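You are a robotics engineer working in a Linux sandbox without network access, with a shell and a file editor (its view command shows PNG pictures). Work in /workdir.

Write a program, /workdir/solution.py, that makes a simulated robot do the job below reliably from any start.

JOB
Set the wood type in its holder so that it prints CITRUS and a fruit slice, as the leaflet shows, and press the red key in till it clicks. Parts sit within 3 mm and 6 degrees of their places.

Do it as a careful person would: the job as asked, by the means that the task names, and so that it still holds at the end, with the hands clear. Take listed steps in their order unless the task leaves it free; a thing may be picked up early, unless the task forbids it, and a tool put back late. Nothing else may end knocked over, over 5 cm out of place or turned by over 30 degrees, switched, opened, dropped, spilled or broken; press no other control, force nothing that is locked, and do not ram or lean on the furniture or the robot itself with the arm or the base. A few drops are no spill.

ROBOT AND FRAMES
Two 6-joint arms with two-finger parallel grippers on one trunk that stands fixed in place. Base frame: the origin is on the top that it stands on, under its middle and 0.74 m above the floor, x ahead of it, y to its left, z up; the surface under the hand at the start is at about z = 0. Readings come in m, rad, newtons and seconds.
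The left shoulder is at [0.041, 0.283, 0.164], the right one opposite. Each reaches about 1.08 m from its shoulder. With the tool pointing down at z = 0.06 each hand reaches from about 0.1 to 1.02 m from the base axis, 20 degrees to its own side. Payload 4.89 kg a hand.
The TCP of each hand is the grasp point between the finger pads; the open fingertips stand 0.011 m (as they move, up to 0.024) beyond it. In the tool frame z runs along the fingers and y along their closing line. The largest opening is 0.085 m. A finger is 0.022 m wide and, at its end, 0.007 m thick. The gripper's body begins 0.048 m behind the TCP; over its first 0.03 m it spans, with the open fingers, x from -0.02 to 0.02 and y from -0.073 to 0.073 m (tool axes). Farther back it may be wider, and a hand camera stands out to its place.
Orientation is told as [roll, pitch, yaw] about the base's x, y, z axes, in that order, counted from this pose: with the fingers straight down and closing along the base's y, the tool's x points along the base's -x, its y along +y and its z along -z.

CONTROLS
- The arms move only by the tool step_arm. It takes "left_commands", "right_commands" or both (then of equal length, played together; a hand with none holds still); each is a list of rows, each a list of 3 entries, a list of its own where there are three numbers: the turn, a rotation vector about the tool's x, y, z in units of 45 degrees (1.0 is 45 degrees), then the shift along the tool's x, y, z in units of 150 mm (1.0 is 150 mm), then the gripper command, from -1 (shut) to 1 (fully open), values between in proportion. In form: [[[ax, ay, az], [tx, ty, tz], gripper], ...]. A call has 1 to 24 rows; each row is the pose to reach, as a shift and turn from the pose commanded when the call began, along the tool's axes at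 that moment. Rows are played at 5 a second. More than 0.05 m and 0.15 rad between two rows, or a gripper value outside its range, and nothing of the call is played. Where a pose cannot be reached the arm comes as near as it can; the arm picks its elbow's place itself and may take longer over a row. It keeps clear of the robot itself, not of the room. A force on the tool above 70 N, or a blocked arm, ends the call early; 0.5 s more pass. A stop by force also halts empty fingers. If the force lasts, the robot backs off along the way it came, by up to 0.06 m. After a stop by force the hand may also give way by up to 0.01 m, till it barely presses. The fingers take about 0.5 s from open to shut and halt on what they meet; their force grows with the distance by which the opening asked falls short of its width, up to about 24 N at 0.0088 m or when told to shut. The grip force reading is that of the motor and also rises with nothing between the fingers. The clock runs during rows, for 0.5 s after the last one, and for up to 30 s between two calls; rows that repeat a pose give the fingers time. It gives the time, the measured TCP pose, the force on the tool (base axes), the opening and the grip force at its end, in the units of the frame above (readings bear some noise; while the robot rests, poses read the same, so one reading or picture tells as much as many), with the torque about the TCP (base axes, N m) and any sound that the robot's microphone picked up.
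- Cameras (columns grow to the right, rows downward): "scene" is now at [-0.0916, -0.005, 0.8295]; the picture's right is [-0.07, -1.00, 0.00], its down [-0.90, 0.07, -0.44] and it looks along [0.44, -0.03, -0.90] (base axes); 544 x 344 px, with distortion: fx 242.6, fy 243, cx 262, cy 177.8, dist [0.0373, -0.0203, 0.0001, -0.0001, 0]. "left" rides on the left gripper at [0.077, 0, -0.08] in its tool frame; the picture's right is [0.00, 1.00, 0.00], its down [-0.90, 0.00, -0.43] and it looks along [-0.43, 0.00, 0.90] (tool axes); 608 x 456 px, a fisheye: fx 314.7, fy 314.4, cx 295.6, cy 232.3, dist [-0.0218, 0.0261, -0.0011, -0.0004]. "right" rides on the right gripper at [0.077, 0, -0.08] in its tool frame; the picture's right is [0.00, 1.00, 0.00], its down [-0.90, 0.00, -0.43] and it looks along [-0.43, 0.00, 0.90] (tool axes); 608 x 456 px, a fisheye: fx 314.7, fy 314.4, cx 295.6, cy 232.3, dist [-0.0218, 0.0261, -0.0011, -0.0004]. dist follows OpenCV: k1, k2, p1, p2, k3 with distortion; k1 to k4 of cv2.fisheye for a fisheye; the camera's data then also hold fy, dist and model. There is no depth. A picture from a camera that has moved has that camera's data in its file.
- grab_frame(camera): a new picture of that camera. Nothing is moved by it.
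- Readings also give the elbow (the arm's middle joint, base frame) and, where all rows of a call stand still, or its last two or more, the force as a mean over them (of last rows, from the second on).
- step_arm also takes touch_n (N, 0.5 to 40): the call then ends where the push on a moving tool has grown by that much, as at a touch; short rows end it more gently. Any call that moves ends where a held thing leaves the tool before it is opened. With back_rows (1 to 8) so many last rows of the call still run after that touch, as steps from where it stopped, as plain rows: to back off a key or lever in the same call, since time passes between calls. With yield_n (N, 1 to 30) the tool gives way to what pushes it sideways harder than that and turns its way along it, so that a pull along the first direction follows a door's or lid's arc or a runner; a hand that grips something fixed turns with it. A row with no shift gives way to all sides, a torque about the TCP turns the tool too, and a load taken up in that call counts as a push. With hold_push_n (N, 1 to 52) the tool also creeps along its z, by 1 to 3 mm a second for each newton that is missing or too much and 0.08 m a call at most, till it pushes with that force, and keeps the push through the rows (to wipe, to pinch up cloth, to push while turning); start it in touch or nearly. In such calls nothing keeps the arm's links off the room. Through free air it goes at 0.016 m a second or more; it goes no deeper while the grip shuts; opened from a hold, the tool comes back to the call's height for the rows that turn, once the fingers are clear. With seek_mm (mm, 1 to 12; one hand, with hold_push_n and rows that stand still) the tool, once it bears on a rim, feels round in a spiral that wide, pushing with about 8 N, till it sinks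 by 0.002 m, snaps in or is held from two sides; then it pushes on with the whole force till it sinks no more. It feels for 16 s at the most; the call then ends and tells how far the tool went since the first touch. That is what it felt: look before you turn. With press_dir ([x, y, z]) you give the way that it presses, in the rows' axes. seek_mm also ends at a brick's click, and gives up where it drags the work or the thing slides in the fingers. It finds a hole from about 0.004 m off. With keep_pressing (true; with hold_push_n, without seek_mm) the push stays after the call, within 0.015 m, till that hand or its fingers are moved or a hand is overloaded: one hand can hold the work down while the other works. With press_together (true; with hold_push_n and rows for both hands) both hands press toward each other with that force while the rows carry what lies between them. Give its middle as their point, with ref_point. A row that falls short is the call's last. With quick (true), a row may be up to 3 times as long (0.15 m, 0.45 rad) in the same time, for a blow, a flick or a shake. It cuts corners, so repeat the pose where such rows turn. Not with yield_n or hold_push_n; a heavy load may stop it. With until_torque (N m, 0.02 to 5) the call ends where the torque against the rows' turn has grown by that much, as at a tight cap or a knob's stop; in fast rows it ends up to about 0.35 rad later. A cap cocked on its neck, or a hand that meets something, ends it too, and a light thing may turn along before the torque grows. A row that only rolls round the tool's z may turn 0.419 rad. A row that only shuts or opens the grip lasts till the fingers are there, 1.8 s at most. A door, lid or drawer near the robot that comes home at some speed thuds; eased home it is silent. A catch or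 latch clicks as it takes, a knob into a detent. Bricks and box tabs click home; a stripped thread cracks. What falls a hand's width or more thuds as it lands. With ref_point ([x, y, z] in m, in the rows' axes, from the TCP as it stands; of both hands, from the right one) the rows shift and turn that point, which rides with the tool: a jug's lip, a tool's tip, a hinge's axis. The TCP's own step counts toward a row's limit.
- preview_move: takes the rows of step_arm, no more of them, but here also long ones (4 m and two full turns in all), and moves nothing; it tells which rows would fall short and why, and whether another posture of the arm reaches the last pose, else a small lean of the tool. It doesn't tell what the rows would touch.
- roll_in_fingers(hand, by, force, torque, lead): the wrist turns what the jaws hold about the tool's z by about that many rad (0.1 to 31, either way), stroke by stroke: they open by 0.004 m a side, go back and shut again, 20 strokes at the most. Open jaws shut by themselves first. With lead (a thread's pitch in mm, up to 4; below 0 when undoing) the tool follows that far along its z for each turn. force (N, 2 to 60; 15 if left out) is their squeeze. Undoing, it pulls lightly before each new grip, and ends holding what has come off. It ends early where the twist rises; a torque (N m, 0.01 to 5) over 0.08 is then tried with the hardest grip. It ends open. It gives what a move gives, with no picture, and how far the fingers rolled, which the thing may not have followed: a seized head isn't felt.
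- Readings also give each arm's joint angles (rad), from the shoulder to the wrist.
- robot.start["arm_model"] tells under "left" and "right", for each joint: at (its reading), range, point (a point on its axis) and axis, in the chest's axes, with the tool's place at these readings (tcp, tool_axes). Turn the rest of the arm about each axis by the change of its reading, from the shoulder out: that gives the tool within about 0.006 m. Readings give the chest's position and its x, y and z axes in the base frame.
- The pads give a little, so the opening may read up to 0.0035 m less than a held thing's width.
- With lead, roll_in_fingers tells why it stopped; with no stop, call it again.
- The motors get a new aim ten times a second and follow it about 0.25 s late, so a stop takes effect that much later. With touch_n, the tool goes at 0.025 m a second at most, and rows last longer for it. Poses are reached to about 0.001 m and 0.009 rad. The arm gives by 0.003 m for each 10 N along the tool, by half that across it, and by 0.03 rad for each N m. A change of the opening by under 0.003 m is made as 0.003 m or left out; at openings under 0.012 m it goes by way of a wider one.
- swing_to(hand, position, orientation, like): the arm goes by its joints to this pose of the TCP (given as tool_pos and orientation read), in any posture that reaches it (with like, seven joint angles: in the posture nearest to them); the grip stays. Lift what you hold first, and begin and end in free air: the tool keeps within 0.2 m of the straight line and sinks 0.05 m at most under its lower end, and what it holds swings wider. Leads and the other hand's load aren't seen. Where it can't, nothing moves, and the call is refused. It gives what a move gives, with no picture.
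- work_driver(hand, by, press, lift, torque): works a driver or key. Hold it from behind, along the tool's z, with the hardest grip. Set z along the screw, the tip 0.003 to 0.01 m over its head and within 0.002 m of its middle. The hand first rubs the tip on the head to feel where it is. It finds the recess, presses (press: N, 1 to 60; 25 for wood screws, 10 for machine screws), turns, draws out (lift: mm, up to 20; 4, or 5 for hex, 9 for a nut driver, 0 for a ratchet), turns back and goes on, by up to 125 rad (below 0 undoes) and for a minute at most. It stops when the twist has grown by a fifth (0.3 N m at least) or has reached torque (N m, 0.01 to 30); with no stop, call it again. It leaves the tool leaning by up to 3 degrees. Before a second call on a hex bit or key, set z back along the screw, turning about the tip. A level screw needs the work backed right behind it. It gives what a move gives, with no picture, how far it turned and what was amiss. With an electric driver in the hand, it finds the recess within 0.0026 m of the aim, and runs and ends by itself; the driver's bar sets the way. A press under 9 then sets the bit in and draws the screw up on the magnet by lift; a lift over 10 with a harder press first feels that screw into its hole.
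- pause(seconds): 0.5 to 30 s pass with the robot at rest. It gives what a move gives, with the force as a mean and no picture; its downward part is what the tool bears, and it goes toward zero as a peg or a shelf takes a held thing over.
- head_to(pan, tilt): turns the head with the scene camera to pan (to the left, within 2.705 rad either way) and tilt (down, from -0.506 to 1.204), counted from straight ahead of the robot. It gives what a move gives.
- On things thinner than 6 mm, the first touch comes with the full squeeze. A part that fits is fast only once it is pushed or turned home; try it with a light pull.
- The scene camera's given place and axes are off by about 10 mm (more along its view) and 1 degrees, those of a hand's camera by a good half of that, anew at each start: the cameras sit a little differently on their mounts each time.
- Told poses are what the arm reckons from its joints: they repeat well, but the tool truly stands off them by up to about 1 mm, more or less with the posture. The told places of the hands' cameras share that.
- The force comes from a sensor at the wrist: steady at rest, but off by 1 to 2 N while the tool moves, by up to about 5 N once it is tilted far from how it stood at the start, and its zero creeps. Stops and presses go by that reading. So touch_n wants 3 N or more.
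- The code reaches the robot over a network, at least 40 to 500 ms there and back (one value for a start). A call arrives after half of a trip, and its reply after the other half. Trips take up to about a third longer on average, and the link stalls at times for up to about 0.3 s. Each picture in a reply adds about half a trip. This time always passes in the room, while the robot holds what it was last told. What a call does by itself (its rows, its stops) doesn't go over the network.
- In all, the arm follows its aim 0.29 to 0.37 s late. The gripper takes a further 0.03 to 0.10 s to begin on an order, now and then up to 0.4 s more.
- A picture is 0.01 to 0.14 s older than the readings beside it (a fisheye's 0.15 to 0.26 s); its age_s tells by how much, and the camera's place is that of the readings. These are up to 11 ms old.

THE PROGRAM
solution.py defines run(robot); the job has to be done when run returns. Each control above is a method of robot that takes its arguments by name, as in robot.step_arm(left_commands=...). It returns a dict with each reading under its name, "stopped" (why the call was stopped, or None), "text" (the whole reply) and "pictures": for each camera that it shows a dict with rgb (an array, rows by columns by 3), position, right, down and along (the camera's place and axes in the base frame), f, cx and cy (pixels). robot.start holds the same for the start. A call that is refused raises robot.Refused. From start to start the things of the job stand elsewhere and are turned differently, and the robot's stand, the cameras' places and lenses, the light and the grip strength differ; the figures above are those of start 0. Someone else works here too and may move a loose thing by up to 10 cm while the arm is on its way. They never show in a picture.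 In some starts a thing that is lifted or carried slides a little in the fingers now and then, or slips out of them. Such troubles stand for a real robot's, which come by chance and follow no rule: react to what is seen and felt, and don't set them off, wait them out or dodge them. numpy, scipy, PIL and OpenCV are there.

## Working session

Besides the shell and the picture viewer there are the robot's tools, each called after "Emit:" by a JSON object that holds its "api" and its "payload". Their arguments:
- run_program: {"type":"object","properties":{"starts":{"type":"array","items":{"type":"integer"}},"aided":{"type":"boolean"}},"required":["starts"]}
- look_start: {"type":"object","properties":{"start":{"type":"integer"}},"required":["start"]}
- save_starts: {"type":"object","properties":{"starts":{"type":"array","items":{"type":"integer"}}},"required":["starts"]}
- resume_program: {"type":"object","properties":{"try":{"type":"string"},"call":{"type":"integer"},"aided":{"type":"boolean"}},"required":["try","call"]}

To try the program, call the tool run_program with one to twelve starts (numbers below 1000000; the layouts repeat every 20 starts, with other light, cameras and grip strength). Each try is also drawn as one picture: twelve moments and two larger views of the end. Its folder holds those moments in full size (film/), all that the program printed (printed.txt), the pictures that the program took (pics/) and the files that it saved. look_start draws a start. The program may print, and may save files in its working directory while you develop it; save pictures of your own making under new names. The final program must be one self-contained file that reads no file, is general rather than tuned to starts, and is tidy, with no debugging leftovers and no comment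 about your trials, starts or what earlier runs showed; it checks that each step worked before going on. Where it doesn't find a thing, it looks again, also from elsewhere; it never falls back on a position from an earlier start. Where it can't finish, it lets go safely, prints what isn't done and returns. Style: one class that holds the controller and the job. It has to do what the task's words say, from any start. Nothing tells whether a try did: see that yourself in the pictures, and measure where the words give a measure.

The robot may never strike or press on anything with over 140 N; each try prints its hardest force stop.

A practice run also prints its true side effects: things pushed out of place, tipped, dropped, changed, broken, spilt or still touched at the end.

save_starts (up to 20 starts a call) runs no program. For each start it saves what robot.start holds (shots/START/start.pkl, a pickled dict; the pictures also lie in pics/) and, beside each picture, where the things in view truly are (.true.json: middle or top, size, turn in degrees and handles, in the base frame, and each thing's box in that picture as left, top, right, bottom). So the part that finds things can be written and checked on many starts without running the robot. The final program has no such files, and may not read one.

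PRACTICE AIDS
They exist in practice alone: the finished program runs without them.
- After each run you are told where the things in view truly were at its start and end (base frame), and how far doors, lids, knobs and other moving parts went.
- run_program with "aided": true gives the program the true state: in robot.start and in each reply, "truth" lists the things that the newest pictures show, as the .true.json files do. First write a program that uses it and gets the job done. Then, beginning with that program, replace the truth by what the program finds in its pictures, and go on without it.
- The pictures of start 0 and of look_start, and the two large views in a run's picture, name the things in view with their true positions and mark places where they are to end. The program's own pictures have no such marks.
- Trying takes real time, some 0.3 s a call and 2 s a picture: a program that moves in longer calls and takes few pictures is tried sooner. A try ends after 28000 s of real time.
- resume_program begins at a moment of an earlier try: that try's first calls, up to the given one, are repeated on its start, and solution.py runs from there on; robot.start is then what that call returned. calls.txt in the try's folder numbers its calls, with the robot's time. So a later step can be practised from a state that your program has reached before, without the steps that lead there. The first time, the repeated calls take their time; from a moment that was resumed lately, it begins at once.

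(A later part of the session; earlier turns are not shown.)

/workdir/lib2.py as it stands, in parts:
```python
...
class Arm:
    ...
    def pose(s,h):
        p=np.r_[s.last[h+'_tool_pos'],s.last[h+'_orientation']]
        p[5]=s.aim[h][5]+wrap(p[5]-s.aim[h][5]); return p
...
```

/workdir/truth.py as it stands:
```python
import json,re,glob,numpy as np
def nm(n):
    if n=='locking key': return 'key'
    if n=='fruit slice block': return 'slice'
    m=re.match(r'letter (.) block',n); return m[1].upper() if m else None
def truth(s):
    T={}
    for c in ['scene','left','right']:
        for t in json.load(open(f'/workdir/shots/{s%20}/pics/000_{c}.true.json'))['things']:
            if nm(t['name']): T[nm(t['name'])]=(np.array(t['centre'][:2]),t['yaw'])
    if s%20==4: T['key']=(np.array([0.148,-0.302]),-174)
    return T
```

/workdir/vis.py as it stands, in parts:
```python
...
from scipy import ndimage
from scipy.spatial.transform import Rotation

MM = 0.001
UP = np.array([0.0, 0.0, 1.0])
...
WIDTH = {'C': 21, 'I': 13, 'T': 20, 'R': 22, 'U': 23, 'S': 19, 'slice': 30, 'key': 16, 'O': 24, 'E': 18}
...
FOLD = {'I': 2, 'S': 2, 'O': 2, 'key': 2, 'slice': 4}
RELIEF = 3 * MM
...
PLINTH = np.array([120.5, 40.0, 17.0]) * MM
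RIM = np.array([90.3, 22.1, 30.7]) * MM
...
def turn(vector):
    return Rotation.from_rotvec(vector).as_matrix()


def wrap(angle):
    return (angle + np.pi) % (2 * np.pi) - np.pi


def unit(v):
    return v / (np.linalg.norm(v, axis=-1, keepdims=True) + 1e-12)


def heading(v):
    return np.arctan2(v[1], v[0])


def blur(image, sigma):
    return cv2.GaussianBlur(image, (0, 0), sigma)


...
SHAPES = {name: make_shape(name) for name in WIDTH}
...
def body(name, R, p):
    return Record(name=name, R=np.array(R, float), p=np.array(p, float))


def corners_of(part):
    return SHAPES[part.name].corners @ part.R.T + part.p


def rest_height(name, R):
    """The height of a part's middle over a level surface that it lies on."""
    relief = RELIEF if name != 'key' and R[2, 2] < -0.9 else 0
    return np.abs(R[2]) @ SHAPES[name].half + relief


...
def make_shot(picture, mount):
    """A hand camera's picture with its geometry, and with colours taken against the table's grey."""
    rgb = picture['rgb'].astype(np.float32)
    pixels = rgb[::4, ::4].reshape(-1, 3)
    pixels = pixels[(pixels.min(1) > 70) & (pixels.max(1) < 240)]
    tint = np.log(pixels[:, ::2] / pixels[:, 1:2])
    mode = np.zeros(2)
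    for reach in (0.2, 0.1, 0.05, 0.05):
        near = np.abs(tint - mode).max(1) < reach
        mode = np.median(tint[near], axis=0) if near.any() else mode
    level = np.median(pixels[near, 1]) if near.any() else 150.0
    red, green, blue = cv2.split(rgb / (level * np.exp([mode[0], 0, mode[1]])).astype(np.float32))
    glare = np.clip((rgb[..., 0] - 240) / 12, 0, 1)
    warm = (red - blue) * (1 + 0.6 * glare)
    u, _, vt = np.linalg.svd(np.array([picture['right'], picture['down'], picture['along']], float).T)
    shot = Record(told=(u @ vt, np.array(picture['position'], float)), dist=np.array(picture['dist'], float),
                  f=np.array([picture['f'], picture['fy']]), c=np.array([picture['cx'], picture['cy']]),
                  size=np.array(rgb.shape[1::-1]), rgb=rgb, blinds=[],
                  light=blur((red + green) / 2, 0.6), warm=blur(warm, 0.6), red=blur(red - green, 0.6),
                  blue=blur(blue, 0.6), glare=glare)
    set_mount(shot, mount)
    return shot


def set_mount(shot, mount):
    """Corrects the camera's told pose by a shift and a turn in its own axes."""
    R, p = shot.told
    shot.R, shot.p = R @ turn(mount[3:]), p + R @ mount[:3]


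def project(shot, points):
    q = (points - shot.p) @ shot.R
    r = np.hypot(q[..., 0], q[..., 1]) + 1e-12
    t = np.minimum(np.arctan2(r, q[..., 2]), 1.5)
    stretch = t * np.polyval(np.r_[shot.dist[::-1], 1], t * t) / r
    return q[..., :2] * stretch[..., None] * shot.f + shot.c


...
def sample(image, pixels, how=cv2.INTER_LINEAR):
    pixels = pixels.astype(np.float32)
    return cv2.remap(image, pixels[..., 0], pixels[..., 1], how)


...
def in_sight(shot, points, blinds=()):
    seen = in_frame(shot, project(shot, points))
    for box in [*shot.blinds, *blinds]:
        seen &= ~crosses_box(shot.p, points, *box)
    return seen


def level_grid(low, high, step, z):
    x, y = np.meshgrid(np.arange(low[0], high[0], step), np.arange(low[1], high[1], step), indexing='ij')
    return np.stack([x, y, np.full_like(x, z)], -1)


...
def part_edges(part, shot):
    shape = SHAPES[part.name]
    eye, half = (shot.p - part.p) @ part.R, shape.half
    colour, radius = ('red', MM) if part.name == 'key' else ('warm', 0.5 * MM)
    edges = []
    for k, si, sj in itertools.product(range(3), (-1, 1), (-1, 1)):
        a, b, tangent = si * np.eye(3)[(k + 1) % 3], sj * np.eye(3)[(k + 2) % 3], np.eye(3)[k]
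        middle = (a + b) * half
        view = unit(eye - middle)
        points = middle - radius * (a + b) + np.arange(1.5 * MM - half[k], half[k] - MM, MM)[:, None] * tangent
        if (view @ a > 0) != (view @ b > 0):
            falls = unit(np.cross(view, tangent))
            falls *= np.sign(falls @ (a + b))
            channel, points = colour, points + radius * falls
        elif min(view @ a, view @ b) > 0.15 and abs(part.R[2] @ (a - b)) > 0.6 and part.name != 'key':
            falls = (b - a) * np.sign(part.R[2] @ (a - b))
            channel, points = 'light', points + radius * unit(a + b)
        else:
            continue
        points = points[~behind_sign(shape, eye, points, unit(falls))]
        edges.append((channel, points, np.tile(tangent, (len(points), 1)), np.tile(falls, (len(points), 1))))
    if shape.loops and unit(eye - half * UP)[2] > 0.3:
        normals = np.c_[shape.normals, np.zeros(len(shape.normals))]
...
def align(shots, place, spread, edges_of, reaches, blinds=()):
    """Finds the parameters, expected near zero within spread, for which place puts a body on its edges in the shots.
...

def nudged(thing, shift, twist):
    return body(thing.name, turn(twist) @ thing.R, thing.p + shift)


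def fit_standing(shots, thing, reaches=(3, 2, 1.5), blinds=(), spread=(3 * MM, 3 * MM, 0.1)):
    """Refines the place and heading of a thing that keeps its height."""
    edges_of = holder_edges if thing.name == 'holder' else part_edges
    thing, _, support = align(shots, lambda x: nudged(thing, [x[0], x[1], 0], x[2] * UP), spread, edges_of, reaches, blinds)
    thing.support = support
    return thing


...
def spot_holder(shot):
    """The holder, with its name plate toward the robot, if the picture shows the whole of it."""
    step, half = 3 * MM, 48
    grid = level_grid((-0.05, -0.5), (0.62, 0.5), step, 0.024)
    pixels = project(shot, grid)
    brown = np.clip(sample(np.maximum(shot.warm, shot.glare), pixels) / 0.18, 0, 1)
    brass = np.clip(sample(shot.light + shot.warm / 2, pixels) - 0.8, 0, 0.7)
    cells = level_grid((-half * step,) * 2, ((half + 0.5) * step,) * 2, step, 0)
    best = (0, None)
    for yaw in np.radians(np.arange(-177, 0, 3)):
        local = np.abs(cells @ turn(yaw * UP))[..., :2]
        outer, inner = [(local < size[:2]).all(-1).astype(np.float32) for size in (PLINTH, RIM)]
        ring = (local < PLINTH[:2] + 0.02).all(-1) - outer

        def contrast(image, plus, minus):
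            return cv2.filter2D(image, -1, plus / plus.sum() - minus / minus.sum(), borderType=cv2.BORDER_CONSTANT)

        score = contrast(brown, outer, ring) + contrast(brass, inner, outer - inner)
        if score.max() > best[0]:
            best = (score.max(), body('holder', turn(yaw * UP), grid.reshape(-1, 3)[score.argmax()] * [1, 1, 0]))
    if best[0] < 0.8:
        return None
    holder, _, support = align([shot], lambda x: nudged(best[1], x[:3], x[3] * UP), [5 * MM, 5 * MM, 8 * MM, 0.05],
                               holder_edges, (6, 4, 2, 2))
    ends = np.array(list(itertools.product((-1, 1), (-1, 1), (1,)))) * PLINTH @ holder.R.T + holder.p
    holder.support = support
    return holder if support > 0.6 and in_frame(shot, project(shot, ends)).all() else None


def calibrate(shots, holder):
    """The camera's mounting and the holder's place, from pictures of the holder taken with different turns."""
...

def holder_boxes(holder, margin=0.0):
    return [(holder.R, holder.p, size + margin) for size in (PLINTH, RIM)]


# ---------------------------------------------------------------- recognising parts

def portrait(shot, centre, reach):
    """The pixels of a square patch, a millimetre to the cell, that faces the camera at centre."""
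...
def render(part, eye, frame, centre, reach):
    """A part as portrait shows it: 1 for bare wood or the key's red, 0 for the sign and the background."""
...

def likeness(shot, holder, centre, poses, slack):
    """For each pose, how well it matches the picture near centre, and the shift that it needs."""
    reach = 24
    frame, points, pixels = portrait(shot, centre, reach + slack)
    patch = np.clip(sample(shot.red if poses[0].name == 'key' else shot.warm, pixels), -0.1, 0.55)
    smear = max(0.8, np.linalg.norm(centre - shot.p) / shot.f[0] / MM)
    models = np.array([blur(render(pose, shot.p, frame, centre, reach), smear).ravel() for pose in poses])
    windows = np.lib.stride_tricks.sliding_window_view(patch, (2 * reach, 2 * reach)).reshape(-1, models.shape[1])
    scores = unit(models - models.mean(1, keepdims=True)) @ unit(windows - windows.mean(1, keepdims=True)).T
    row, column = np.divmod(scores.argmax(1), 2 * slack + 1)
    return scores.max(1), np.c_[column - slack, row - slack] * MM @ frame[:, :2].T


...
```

View /workdir/v/a.png

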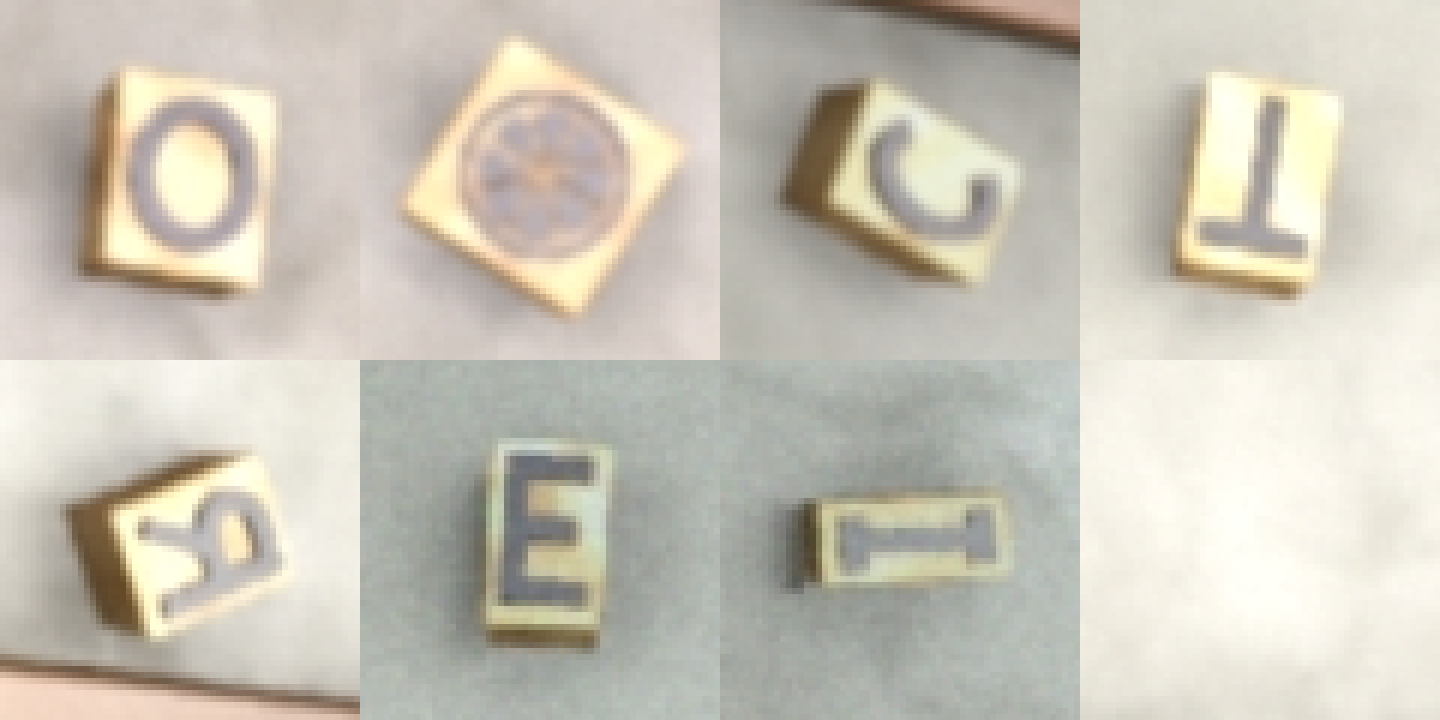

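```bash
cd /workdir; cp vis.py vis_old.py; python3 - <<'E'
s=open('vis.py').read()

s=s.replace('''from scipy.spatial.transform import Rotation
''','''from scipy.spatial.transform import Rotation
''')

s=s.replace('''def corners_of(part):
    return SHAPES[part.name].corners @ part.R.T + part.p
''','''def nudged(thing, shift, twist=0 * UP):
    return body(thing.name, turn(twist) @ thing.R, thing.p + shift)


def twins(part):
    """The poses of a part that can't be told from the given one."""
    fold = FOLD.get(part.name, 1)
    turns = [turn(2 * np.pi * k / fold * UP) for k in range(fold)]
    if part.name == 'key':
        turns += [R @ turn([np.pi, 0, 0]) for R in turns]
    return [body(part.name, part.R @ R, part.p) for R in turns]


def box_of(part, margin=0.0):
    relief = 0 if part.name == 'key' else RELIEF / 2
    return part.R, part.p + relief * part.R[:, 2], SHAPES[part.name].half + relief * UP + margin


def holder_boxes(holder, margin=0.0):
    return [(holder.R, holder.p, size + margin) for size in (PLINTH, RIM)]
''')
s=s.replace('''def nudged(thing, shift, twist):
    return body(thing.name, turn(twist) @ thing.R, thing.p + shift)


def fit_standing''','def fit_standing')
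s=s.replace('''def holder_boxes(holder, margin=0.0):
    return [(holder.R, holder.p, size + margin) for size in (PLINTH, RIM)]


# ---------------------------------------------------------------- recognising''','# ---------------------------------------------------------------- recognising')

a=s.index('    glare = np.clip('); b=s.index('    set_mount(shot, mount)\n    return shot')
s=s[:a]+'''    light, warm = blur((red + green) / 2, 0.6), blur(red - blue, 0.6)
    grey = ((np.abs(warm) < 0.1) & (np.abs(blur(red - green, 1)) < 0.07) & (light > 0.55)).astype(np.float32)
    shine = light - (blur(light * grey, 12) + 0.01) / (blur(grey, 12) + 0.01)
    u, _, vt = np.linalg.svd(np.array([picture['right'], picture['down'], picture['along']], float).T)
    shot = Record(told=(u @ vt, np.array(picture['position'], float)), dist=np.array(picture['dist'], float),
                  f=np.array([picture['f'], picture['fy']]), c=np.array([picture['cx'], picture['cy']]),
                  size=np.array(rgb.shape[1::-1]), rgb=rgb, blinds=[], light=light, warm=warm, lit=light + warm,
                  red=blur(red - green, 0.6), blue=blur(blue, 0.6), wood=warm + np.maximum(shine, 0),
                  table=grey * (np.abs(shine) < 0.15))
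'''+s[b:]

s=s.replace('''            channel, points = colour, points + radius * falls
''','''            face = a if view @ a > 0 else b
            channel = 'red' if part.name == 'key' else 'lit' if part.R[2] @ face > 0.9 else 'warm'
            points = points + radius * falls
''').replace('''    colour, radius = ('red', MM) if part.name == 'key' else ('warm', 0.5 * MM)
''','''    radius = MM if part.name == 'key' else 0.5 * MM
''')

s=s.replace("np.clip(sample(np.maximum(shot.warm, shot.glare), pixels) / 0.18, 0, 1)","np.clip(sample(shot.warm, pixels) / 0.15, 0, 1)")
s=s.replace("contrast(brown, outer, ring) + contrast(brass, inner, outer - inner)","contrast(brown, outer - inner, ring) + contrast(brass, inner, outer - inner)")

a=s.index('def likeness'); 
s=s[:a]+'''def likeness(shot, blinds, centre, poses, slack):
    """For each pose, how well it matches the picture near centre, and the shift that it needs."""
    reach = 24
    frame, points, pixels = portrait(shot, centre, reach + slack)
    patch = np.clip(sample(shot.red if poses[0].name == 'key' else shot.wood, pixels), -0.1, 0.45)
    seen = in_sight(shot, shot.p + 1.5 * (points - shot.p), blinds).astype(np.float32)
    smear = max(0.8, np.linalg.norm(centre - shot.p) / shot.f[0] / MM)
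    models = np.array([blur(render(pose, shot.p, frame, centre, reach), smear).ravel() for pose in poses])
    values, weights = [np.lib.stride_tricks.sliding_window_view(image, (2 * reach,) * 2).reshape(-1, 4 * reach ** 2)
                       for image in (patch, seen)]
    count = weights.sum(1) + 1
    values = (values - ((values * weights).sum(1) / count)[:, None]) * weights
    covered = models @ weights.T
    spread = (models ** 2 @ weights.T - covered ** 2 / count) * (values ** 2).sum(1)
    scores = models @ values.T / np.sqrt(spread + 1) * (covered > 0.65 * models.sum(1)[:, None])
    row, column = np.divmod(scores.argmax(1), 2 * slack + 1)
    return scores.max(1), np.c_[column - slack, row - slack] * MM @ frame[:, :2].T


def seeds(shot, blinds, reach):
    """Places on the table where the picture shows a patch of about a part's size, and whether that is red."""
    grid = level_grid(shot.p[:2] - reach, shot.p[:2] + reach, 2 * MM, 0.016)
    pixels = project(shot, grid)
    mask = (sample(shot.wood, pixels) > 0.2) & in_sight(shot, grid, blinds)
    mask = cv2.morphologyEx(mask.astype(np.uint8), cv2.MORPH_CLOSE, cv2.getStructuringElement(cv2.MORPH_ELLIPSE, (7, 7)))
    mask = ndimage.binary_fill_holes(mask).astype(np.float32)
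    blob = blur(mask, 5) - blur(mask, 11)
    peaks = (blob == ndimage.maximum_filter(blob, 11)) & (blob > 0.12)
    peaks &= np.linalg.norm(grid[..., :2] - shot.p[:2], axis=-1) < reach
    red, warm = blur(sample(shot.red, pixels), 2), blur(sample(shot.warm, pixels), 2)
    return list(zip(grid[peaks], (red > np.maximum(0.2, 0.65 * warm))[peaks]))


def resting_poses(name, centre, lying):
    """The ways a part can stand at centre: face up, or else on each of its other sides."""
    if name == 'key':
        tips = [(0, 0, 0), (0, 1, 0)] + ([(1, 0, 0)] if lying else [])
    else:
        tips = [(0, 0, 0)] + ([(0, 1, 0), (0, -1, 0), (1, 0, 0), (-1, 0, 0), (0, 2, 0)] if lying else [])
    for tip in tips:
        R = turn(np.array(tip) * np.pi / 2)
        fold = FOLD.get(name, 1) if name == 'key' or not any(tip) else 1
        for yaw in np.radians(np.arange(0, 360 / fold, 10)):
            yield body(name, turn(yaw * UP) @ R, [centre[0], centre[1], rest_height(name, R)])


def recognise(shot, blinds, centre, names, lying=False):
    """The parts among names that best explain the picture near centre, each with a score of up to 1."""
    poses = [pose for name in names for pose in resting_poses(name, centre, lying)]
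    scores, shifts = likeness(shot, blinds, centre, poses, 7)
    guesses, fits = [], []
    for k in np.argsort(-scores)[:30]:
        guess = poses[k]
        if len(fits) == 4 or scores[k] < max(0.6, scores.max() - 0.1):
            break
        if any(other.name == guess.name and np.trace(other.R.T @ guess.R) > 2.8 for other in guesses):
            continue
        guesses.append(guess)
        ray = guess.p + shifts[k] - shot.p
        fit = fit_standing([shot], body(guess.name, guess.R, shot.p + ray * (guess.p[2] - shot.p[2]) / ray[2]), blinds=blinds)
        fit.score = likeness(shot, blinds, fit.p, [fit], 0)[0][0]
        fits.append(fit)
    fits.sort(key=lambda fit: -fit.score - 0.2 * fit.support)
    return fits


# ---------------------------------------------------------------- the hand
# A pose is [x, y, z, roll, pitch, yaw] of the TCP.

SIDE = {'right': -1, 'left': 1}
DOWN = np.diag([-1.0, 1.0, -1.0])
SPAN = 0.0853


def axes(pose):
    return Rotation.from_euler('xyz', pose[3:]).as_matrix() @ DOWN


def fingertip(opening):
    """How far the fingertips stand beyond the TCP."""
    return np.interp(opening / MM, [0, 30, 43, 64, 85], [24.1, 23.6, 22.2, 18.1, 11]) * MM


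def hand_boxes(pose, opening, margin=0.0):
    """Boxes round the pads, their backs, the links, the knuckles, the palm, the wrist and the camera."""
    tip, gap = fingertip(opening) / MM, opening / 2 / MM
    boxes = [((0, side * (gap + out), tip - back), half) for out, back, half in
             ((3.5, 19, (11, 3.5, 19)), (10, 26, (8, 3.5, 19)), (16, 62, (19, 17, 19))) for side in (-1, 1)]
    boxes += [((0, 0, -75), (20, 72, 25)), ((-7, 0, -140), (46, 39, 55)), ((0, 0, -250), (55, 55, 55)),
              ((75, 0, -96), (26, 16, 22))]
    R = axes(pose)
    return [(R, pose[:3] + R @ middle * MM, np.array(half) * MM + margin) for middle, half in boxes]
'''
open('vis.py','w').write(s)
E
cat > t3.py <<'E'
from vis import *
from truth import truth
import pickle,sys,time
LET=[n for n in WIDTH if n!='key']
def toolpose(pic):
    al=unit(np.array([-.43,0,.903])); C=np.c_[[0,1,0],np.cross(al,[0,1,0]),al]
    R=np.array([pic['right'],pic['down'],pic['along']]).T@C.T
    return np.r_[pic['position']-R@[.077,0,-.08],Rotation.from_matrix(R@DOWN).as_euler('xyz')]
def load(f,mount,o=SPAN):
    pic=pickle.load(open(f,'rb'))[0]; sh=make_shot(pic,mount); sh.blinds=hand_boxes(toolpose(pic),o,2*MM)[:7]; return sh
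if __name__=='__main__':
  rows=[]
  for s in map(int,sys.argv[1:]):
   T=truth(s)
   for h in ('right','left'):
    shots=[load('runs/008_start%d/s_%s%d.pkl'%(s,h,k),np.zeros(6)) for k in range(6)]
    hs=[spot_holder(sh) for sh in shots]
    print(s,h,[None if x is None else (np.round(x.p*1000).astype(int).tolist(),round(float(x.support),2)) for x in hs])
    good=sorted([k for k in range(6) if hs[k] is not None],key=lambda k:-hs[k].support)
    H=hs[good[0]]; H.p[2]=0
    mount,H=calibrate([shots[k] for k in good],H)
    for k,sh in enumerate(shots):
        bl=holder_boxes(H,1.5*MM)
        for c,red in seeds(sh,bl,0.2):
            near=min(T,key=lambda n:np.linalg.norm(T[n][0]-c[:2])); d=np.linalg.norm(T[near][0]-c[:2])
            fits=recognise(sh,bl,c,['key'] if red else LET)
            f=fits[0] if fits else None
            e=None
            if f and d<0.025:
                fold=FOLD.get(near,1); e=np.degrees(wrap((heading(f.R[:,1])-np.pi/2-np.radians(T[near][1]))*fold)/fold)
            rows.append((s,h,k,near if d<0.025 else None,c,[(f.name,f.score,f.support,f.R[2,2]) for f in fits],e))
  pickle.dump(rows,open('v/rows.pkl','wb'))
E
time python3 t3.py 15 4 8 9 12 13 2 17
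cat > t4.py <<'E'
import pickle,numpy as np,collections
rows=pickle.load(open('v/rows.pkl','rb'))
ok=collections.defaultdict(list); seen=collections.defaultdict(set)
for s,h,k,n,c,fits,e in rows:
    fs=' '.join('%s %.2f/%.2f'%f[:3]+('' if f[3]>.9 else 'L') for f in fits[:3])
    if n and fits and fits[0][0]==n and abs(e)<8 and (n!='key' or fits[0][3]<.5):
        ok[n].append(fits[0][1:3]); 
        if fits[0][1]>0.86 and fits[0][2]>0.65: seen[s,h].add(n)
    elif fits and (fits[0][1]>0.84 and fits[0][2]>0.5): print(s,h,k,n,np.round(c[:2],2),fs,e)
for n in ok: print(n,len(ok[n]),np.percentile(ok[n],[0,5,50],axis=0).round(2).T.tolist())
for k in seen: print(k,set(ok)-seen[k],end='; ')
E
python3 t4.py
```

```text
15 right [([249, -73, 0], 0.99), ([247, -72, -2], 1.0), None, None, ([247, -74, -4], 1.0), ([248, -73, -3], 0.99)]
15 left [None, ([244, -77, -3], 1.0), ([244, -78, 1], 1.0), ([244, -77, 1], 0.99), ([245, -77, -3], 0.98), None]
4 right [([246, -127, 15], 1.0), ([247, -127, 13], 1.0), None, None, ([248, -127, 13], 0.99), ([246, -126, 14], 1.0)]
4 left [None, ([256, -122, 5], 1.0), ([257, -121, 7], 1.0), ([257, -121, 6], 1.0), ([257, -121, 4], 1.0), None]
8 right [([236, -97, 11], 1.0), ([234, -97, 8], 1.0), None, None, ([235, -98, 8], 1.0), ([239, -99, -3], 0.76)]
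8 left [None, ([240, -101, -15], 1.0), ([242, -100, -14], 1.0), ([242, -102, -11], 1.0), ([241, -102, -13], 1.0), None]
9 right [None, ([214, 80, 8], 1.0), None, ([214, 79, 9], 1.0), ([215, 79, 9], 1.0), ([216, 80, 9], 1.0)]
9 left [None, ([210, 80, 9], 1.0), None, None, ([211, 80, 11], 1.0), ([211, 80, 10], 1.0)]
12 right [None, ([227, 57, 5], 1.0), ([226, 56, 2], 1.0), ([226, 55, 2], 1.0), ([227, 56, 5], 0.98), ([227, 54, 9], 1.0)]
12 left [([226, 52, -2], 0.99), ([227, 52, 0], 1.0), None, ([228, 49, 2], 0.99), ([227, 51, -1], 0.98), ([227, 50, -4], 1.0)]
13 right [None, ([223, -93, 10], 1.0), None, None, ([223, -92, 11], 1.0), None]
13 left [None, ([221, -96, 2], 1.0), ([221, -95, 4], 1.0), ([221, -94, 2], 1.0), ([222, -95, -1], 1.0), None]
2 right [None, ([242, 49, -10], 1.0), ([244, 49, -9], 1.0), ([243, 50, -10], 1.0), ([242, 50, -11], 1.0), ([240, 45, -7], 0.95)]
2 left [([234, 48, -3], 1.0), ([234, 48, -3], 1.0), None, ([234, 35, 0], 0.8), ([234, 48, -2], 0.98), ([234, 48, -2], 1.0)]
17 right [([281, -12, -9], 0.8), ([279, 8, -11], 1.0), ([280, 9, -8], 1.0), ([279, 10, -6], 1.0), ([280, 9, -9], 0.97), ([278, 4, -6], 0.95)]
17 left [([281, 8, -8], 0.99), ([280, 6, -13], 1.0), ([282, -4, -7], 0.94), ([278, 0, -12], 0.92), ([280, 6, -16], 0.98), ([280, 7, -12], 0.98)]
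15 right 0 None [ 0.21 -0.32] E 0.94/0.91 S 0.85/0.85 C 0.86/0.65 None
15 right 5 None [ 0.2  -0.32] E 0.96/1.00 C 0.88/0.72 None
15 left 2 None [ 0.2  -0.32] E 0.95/0.98 S 0.87/0.87 C 0.89/0.70 None
15 left 3 None [ 0.2  -0.32] E 0.97/0.99 S 0.88/0.85 C 0.89/0.73 None
4 right 0 None [ 0.2  -0.37] E 0.95/0.94 C 0.89/0.67 S 0.87/0.78 None
4 right 1 slice [0.45 0.11] T 0.87/0.69 E 0.81/0.38 E 0.81/0.36 -0.8655582805731553
4 right 4 O [0.32 0.1 ] C 0.89/0.91 O 0.89/0.90 C 0.85/0.84 0.06021752665377727
4 right 5 key [ 0.14 -0.3 ] key 0.97/0.78 key 0.98/0.65L key 0.96/0.57L 5.091758011317756
4 right 5 None [ 0.2  -0.37] E 0.94/0.95 C 0.91/0.74 S 0.86/0.79 None
4 left 0 slice [0.47 0.14] E 0.90/0.91 I 0.89/0.87 0.6353557114734063
4 left 2 None [ 0.21 -0.36] E 0.95/1.00 C 0.91/0.73 S 0.87/0.82 None
4 left 3 None [ 0.21 -0.36] E 0.95/1.00 C 0.91/0.66 S 0.87/0.78 None
4 left 4 O [0.32 0.1 ] I 0.88/0.86 2.195978928725621
8 right 0 None [ 0.19 -0.34] E 0.96/0.99 S 0.87/0.80 I 0.86/0.77 None
8 right 5 None [ 0.18 -0.34] E 0.97/1.00 C 0.89/0.76 None
8 left 2 None [ 0.18 -0.34] E 0.95/1.00 C 0.90/0.72 S 0.87/0.81 None
8 left 3 None [ 0.18 -0.34] E 0.97/1.00 C 0.90/0.75 None
9 right 1 key [ 0.18 -0.1 ] key 0.98/0.98L key 0.91/0.55 -17.34663710069799
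9 right 4 key [ 0.18 -0.1 ] key 0.99/0.93L key 0.98/0.66 -18.29792210694761
9 right 5 key [ 0.18 -0.1 ] key 0.94/0.84L key 0.92/0.85 -16.809013588637175
9 left 1 key [ 0.18 -0.1 ] key 0.98/0.99L key 0.92/0.55 key 0.90/0.38 -18.217444738581037
9 left 3 key [ 0.17 -0.1 ] key 0.98/0.90L key 0.95/0.73 -17.51290071046543
9 left 4 key [ 0.17 -0.1 ] key 1.00/0.96L key 0.98/0.64 -17.96357528131107
12 right 1 key [0.37 0.03] key 0.99/1.00L key 0.94/0.74 -18.787673812123657
12 right 2 key [0.37 0.03] key 0.99/0.84L key 0.99/0.82 key 0.90/0.38L -17.797356759243428
12 left 1 key [0.37 0.03] key 1.00/1.00L key 0.93/0.73 -18.419906955281593
12 left 2 None [ 0.18 -0.31] key 0.89/0.65 key 0.85/0.28L key 0.84/0.19 None
13 right 0 key [ 0.25 -0.29] key 0.98/0.99L key 0.91/0.57 -8.63537940837146
13 right 5 key [ 0.25 -0.29] key 0.99/0.99L key 0.97/0.68 -9.135470652901967
2 right 4 S [0.33 0.1 ] E 0.87/0.76 I 0.86/0.64 C 0.00/0.90 -0.9883782134901155
2 left 4 S [0.31 0.09] I 0.87/0.70 C 0.00/0.99 T 0.00/0.78 -2.1154152800546413
17 right 0 None [ 0.27 -0.24] E 0.94/1.00 None
17 right 5 None [ 0.26 -0.24] E 0.94/0.93 None
17 left 2 None [ 0.27 -0.24] E 0.93/0.86 C 0.84/0.67 None
17 left 3 None [ 0.27 -0.24] E 0.94/0.90 S 0.87/0.79 C 0.85/0.58 None
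17 left 5 key [0.36 0.1 ] key 0.97/0.89 key 0.97/0.76L key 0.91/0.48 -6.515741161006541
I 36 [[0.89, 0.91, 0.93], [0.79, 0.88, 0.97]]
key 17 [[0.96, 0.96, 0.99], [0.76, 0.8, 0.89]]
R 38 [[0.84, 0.87, 0.93], [0.75, 0.81, 0.97]]
O 40 [[0.88, 0.89, 0.94], [0.68, 0.75, 0.96]]
S 34 [[0.91, 0.91, 0.95], [0.74, 0.87, 0.97]]
slice 22 [[0.88, 0.89, 0.93], [0.74, 0.94, 0.98]]
C 37 [[0.86, 0.88, 0.95], [0.74, 0.77, 0.97]]
T 28 [[0.89, 0.9, 0.95], [0.82, 0.84, 0.98]]
U 33 [[0.9, 0.91, 0.95], [0.73, 0.82, 0.97]]
E 18 [[0.89, 0.91, 0.95], [0.81, 0.85, 0.99]]
(15, 'right') {'E'}; (15, 'left') {'E'}; (4, 'right') {'slice', 'E', 'key'}; (4, 'left') {'slice', 'E'}; (8, 'right') {'E'}; (8, 'left') {'E'}; (9, 'right') {'key'}; (9, 'left') {'key'}; (12, 'right') {'key'}; (12, 'left') {'key'}; (13, 'right') {'key'}; (13, 'left') set(); (2, 'right') set(); (2, 'left') set(); (17, 'right') {'E'}; (17, 'left') {'E'}; 
real	1m30.596s
user	2m9.725s
sys	0m0.372s
```

```bash
cd /workdir; python3 - <<'E'
s=open('vis.py').read()
s=s.replace(" and abs(part.R[2] @ (a - b)) > 0.6 and part.name != 'key':"," and abs(part.R[2] @ (a - b)) > 0.6:")
a=s.index("    holder, _, support = align([shot], lambda x: nudged(best[1]"); b=s.index("    ends = np.array(list(itertools")
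s=s[:a]+'''    guesses = [nudged(best[1], shift * MM * best[1].R[:, 0]) for shift in (0, -10, 10, -20, 20)]
    fits = [align([shot], lambda x: nudged(guess, x[:3], x[3] * UP), [5 * MM, 5 * MM, 8 * MM, 0.05], holder_edges,
                  (6, 4, 2, 2)) for guess in guesses]
    holder, _, support = max(fits, key=lambda fit: fit[2])
'''+s[b:]
s=s.replace("support > 0.6 and in_frame","support > 0.85 and in_frame")
s=s.replace('''    red, warm = blur(sample(shot.red, pixels), 2)''','''    peaks &= ndimage.distance_transform_edt(in_sight(shot, grid)) > 11
    red, warm = blur(sample(shot.red, pixels), 2)''')
open('vis.py','w').write(s)
E
time python3 t3.py 15 4 8 9 12 13 2 17 | cut -c1-200; python3 t4.py | grep -v "None.* E 0.9"
```

```text
15 right [([249, -72, -1], 1.0), ([247, -72, -2], 1.0), None, None, ([247, -74, -4], 1.0), ([248, -73, -3], 0.99)]
15 left [None, ([244, -77, -3], 1.0), ([244, -78, 1], 1.0), ([244, -77, 1], 0.99), ([245, -77, -3], 0.98), None]
4 right [([246, -127, 15], 1.0), ([247, -127, 13], 1.0), None, None, ([248, -127, 13], 0.99), ([246, -126, 14], 1.0)]
4 left [None, ([256, -122, 5], 1.0), ([257, -121, 7], 1.0), ([257, -121, 6], 1.0), ([257, -121, 4], 1.0), None]
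8 right [([236, -97, 11], 1.0), ([234, -97, 8], 1.0), None, None, ([235, -98, 8], 1.0), ([237, -94, 6], 0.9)]
8 left [None, ([240, -101, -15], 1.0), ([242, -100, -14], 1.0), ([242, -102, -11], 1.0), ([241, -102, -13], 1.0), None]
9 right [None, ([214, 80, 8], 1.0), None, ([214, 79, 9], 1.0), ([215, 79, 9], 1.0), ([216, 80, 9], 1.0)]
9 left [None, ([210, 80, 9], 1.0), None, None, ([211, 80, 11], 1.0), ([211, 80, 10], 1.0)]
12 right [None, ([227, 57, 5], 1.0), ([226, 56, 2], 1.0), ([226, 55, 2], 1.0), ([227, 56, 5], 0.99), ([227, 54, 9], 1.0)]
12 left [([226, 51, -2], 1.0), ([227, 52, 0], 1.0), None, ([228, 49, 2], 0.99), ([227, 51, -1], 0.98), ([227, 50, -4], 1.0)]
13 right [None, ([223, -93, 10], 1.0), None, None, ([223, -92, 11], 1.0), None]
13 left [None, ([221, -96, 2], 1.0), ([221, -95, 4], 1.0), ([221, -94, 2], 1.0), ([222, -95, -1], 1.0), None]
2 right [None, ([242, 49, -10], 1.0), ([244, 49, -9], 1.0), ([243, 50, -10], 1.0), ([242, 50, -11], 1.0), ([241, 50, -11], 1.0)]
2 left [([234, 48, -3], 1.0), ([234, 48, -3], 1.0), None, ([234, 47, -1], 1.0), ([234, 48, -2], 0.98), ([234, 48, -2], 1.0)]
17 right [([280, 4, -9], 0.99), ([279, 8, -11], 1.0), ([280, 9, -8], 1.0), ([279, 10, -6], 1.0), ([280, 9, -9], 0.97), ([278, 4, -6], 0.95)]
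17 left [([281, 8, -8], 0.99), ([280, 6, -13], 1.0), ([279, 7, -16], 1.0), ([278, 0, -12], 0.92), ([280, 6, -16], 0.98), ([280, 6, -13], 0.99)]
9 right 4 key [ 0.18 -0.1 ] key 0.99/0.89L key 0.98/0.55 -18.11767336187896
9 right 5 key [ 0.18 -0.1 ] key 0.94/0.86L key 0.92/0.69 -17.499257704995866
9 left 3 key [ 0.17 -0.1 ] key 0.98/0.88L key 0.95/0.55 -17.744366745548202
9 left 4 key [ 0.17 -0.1 ] key 0.99/0.89L key 0.98/0.49 -17.806555439988674
12 right 1 key [0.37 0.03] key 0.99/1.00L key 0.94/0.74 -18.787673812123657
12 right 2 key [0.37 0.03] key 0.98/0.75L key 0.99/0.66 key 0.90/0.33 -18.866842434565957
12 left 1 key [0.37 0.03] key 1.00/1.00L key 0.93/0.75 -18.52316137187526
13 right 0 key [ 0.25 -0.29] key 0.98/0.99L key 0.91/0.54 -8.595786100173024
13 right 5 key [ 0.25 -0.29] key 0.98/0.99L key 0.97/0.55 -8.966193487903588
13 left 3 key [ 0.25 -0.29] key 0.98/0.90L key 0.98/0.47 -8.020703520557381
I 31 [[0.89, 0.91, 0.94], [0.79, 0.88, 0.97]]
key 17 [[0.95, 0.96, 0.99], [0.72, 0.74, 0.91]]
O 35 [[0.89, 0.91, 0.94], [0.68, 0.74, 0.96]]
S 29 [[0.91, 0.91, 0.96], [0.74, 0.86, 0.97]]
slice 21 [[0.88, 0.88, 0.93], [0.74, 0.93, 0.98]]
C 33 [[0.86, 0.92, 0.95], [0.74, 0.77, 0.98]]
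T 28 [[0.89, 0.9, 0.95], [0.82, 0.84, 0.98]]
R 31 [[0.87, 0.89, 0.93], [0.75, 0.83, 0.97]]
U 33 [[0.9, 0.91, 0.95], [0.73, 0.82, 0.97]]
E 16 [[0.89, 0.91, 0.95], [0.81, 0.85, 0.99]]
(15, 'right') {'E'}; (15, 'left') {'E'}; (4, 'right') {'E', 'slice'}; (4, 'left') {'E', 'slice'}; (8, 'right') {'E'}; (8, 'left') {'E'}; (9, 'right') {'key'}; (9, 'left') {'key', 'R'}; (12, 'right') {'key'}; (12, 'left') {'key'}; (13, 'right') {'I', 'key'}; (13, 'left') set(); (2, 'right') set(); (2, 'left') {'slice'}; (17, 'right') {'E', 'R'}; (17, 'left') {'E', 'R'}; 
real	1m41.273s
user	2m11.450s
sys	0m0.392s
```

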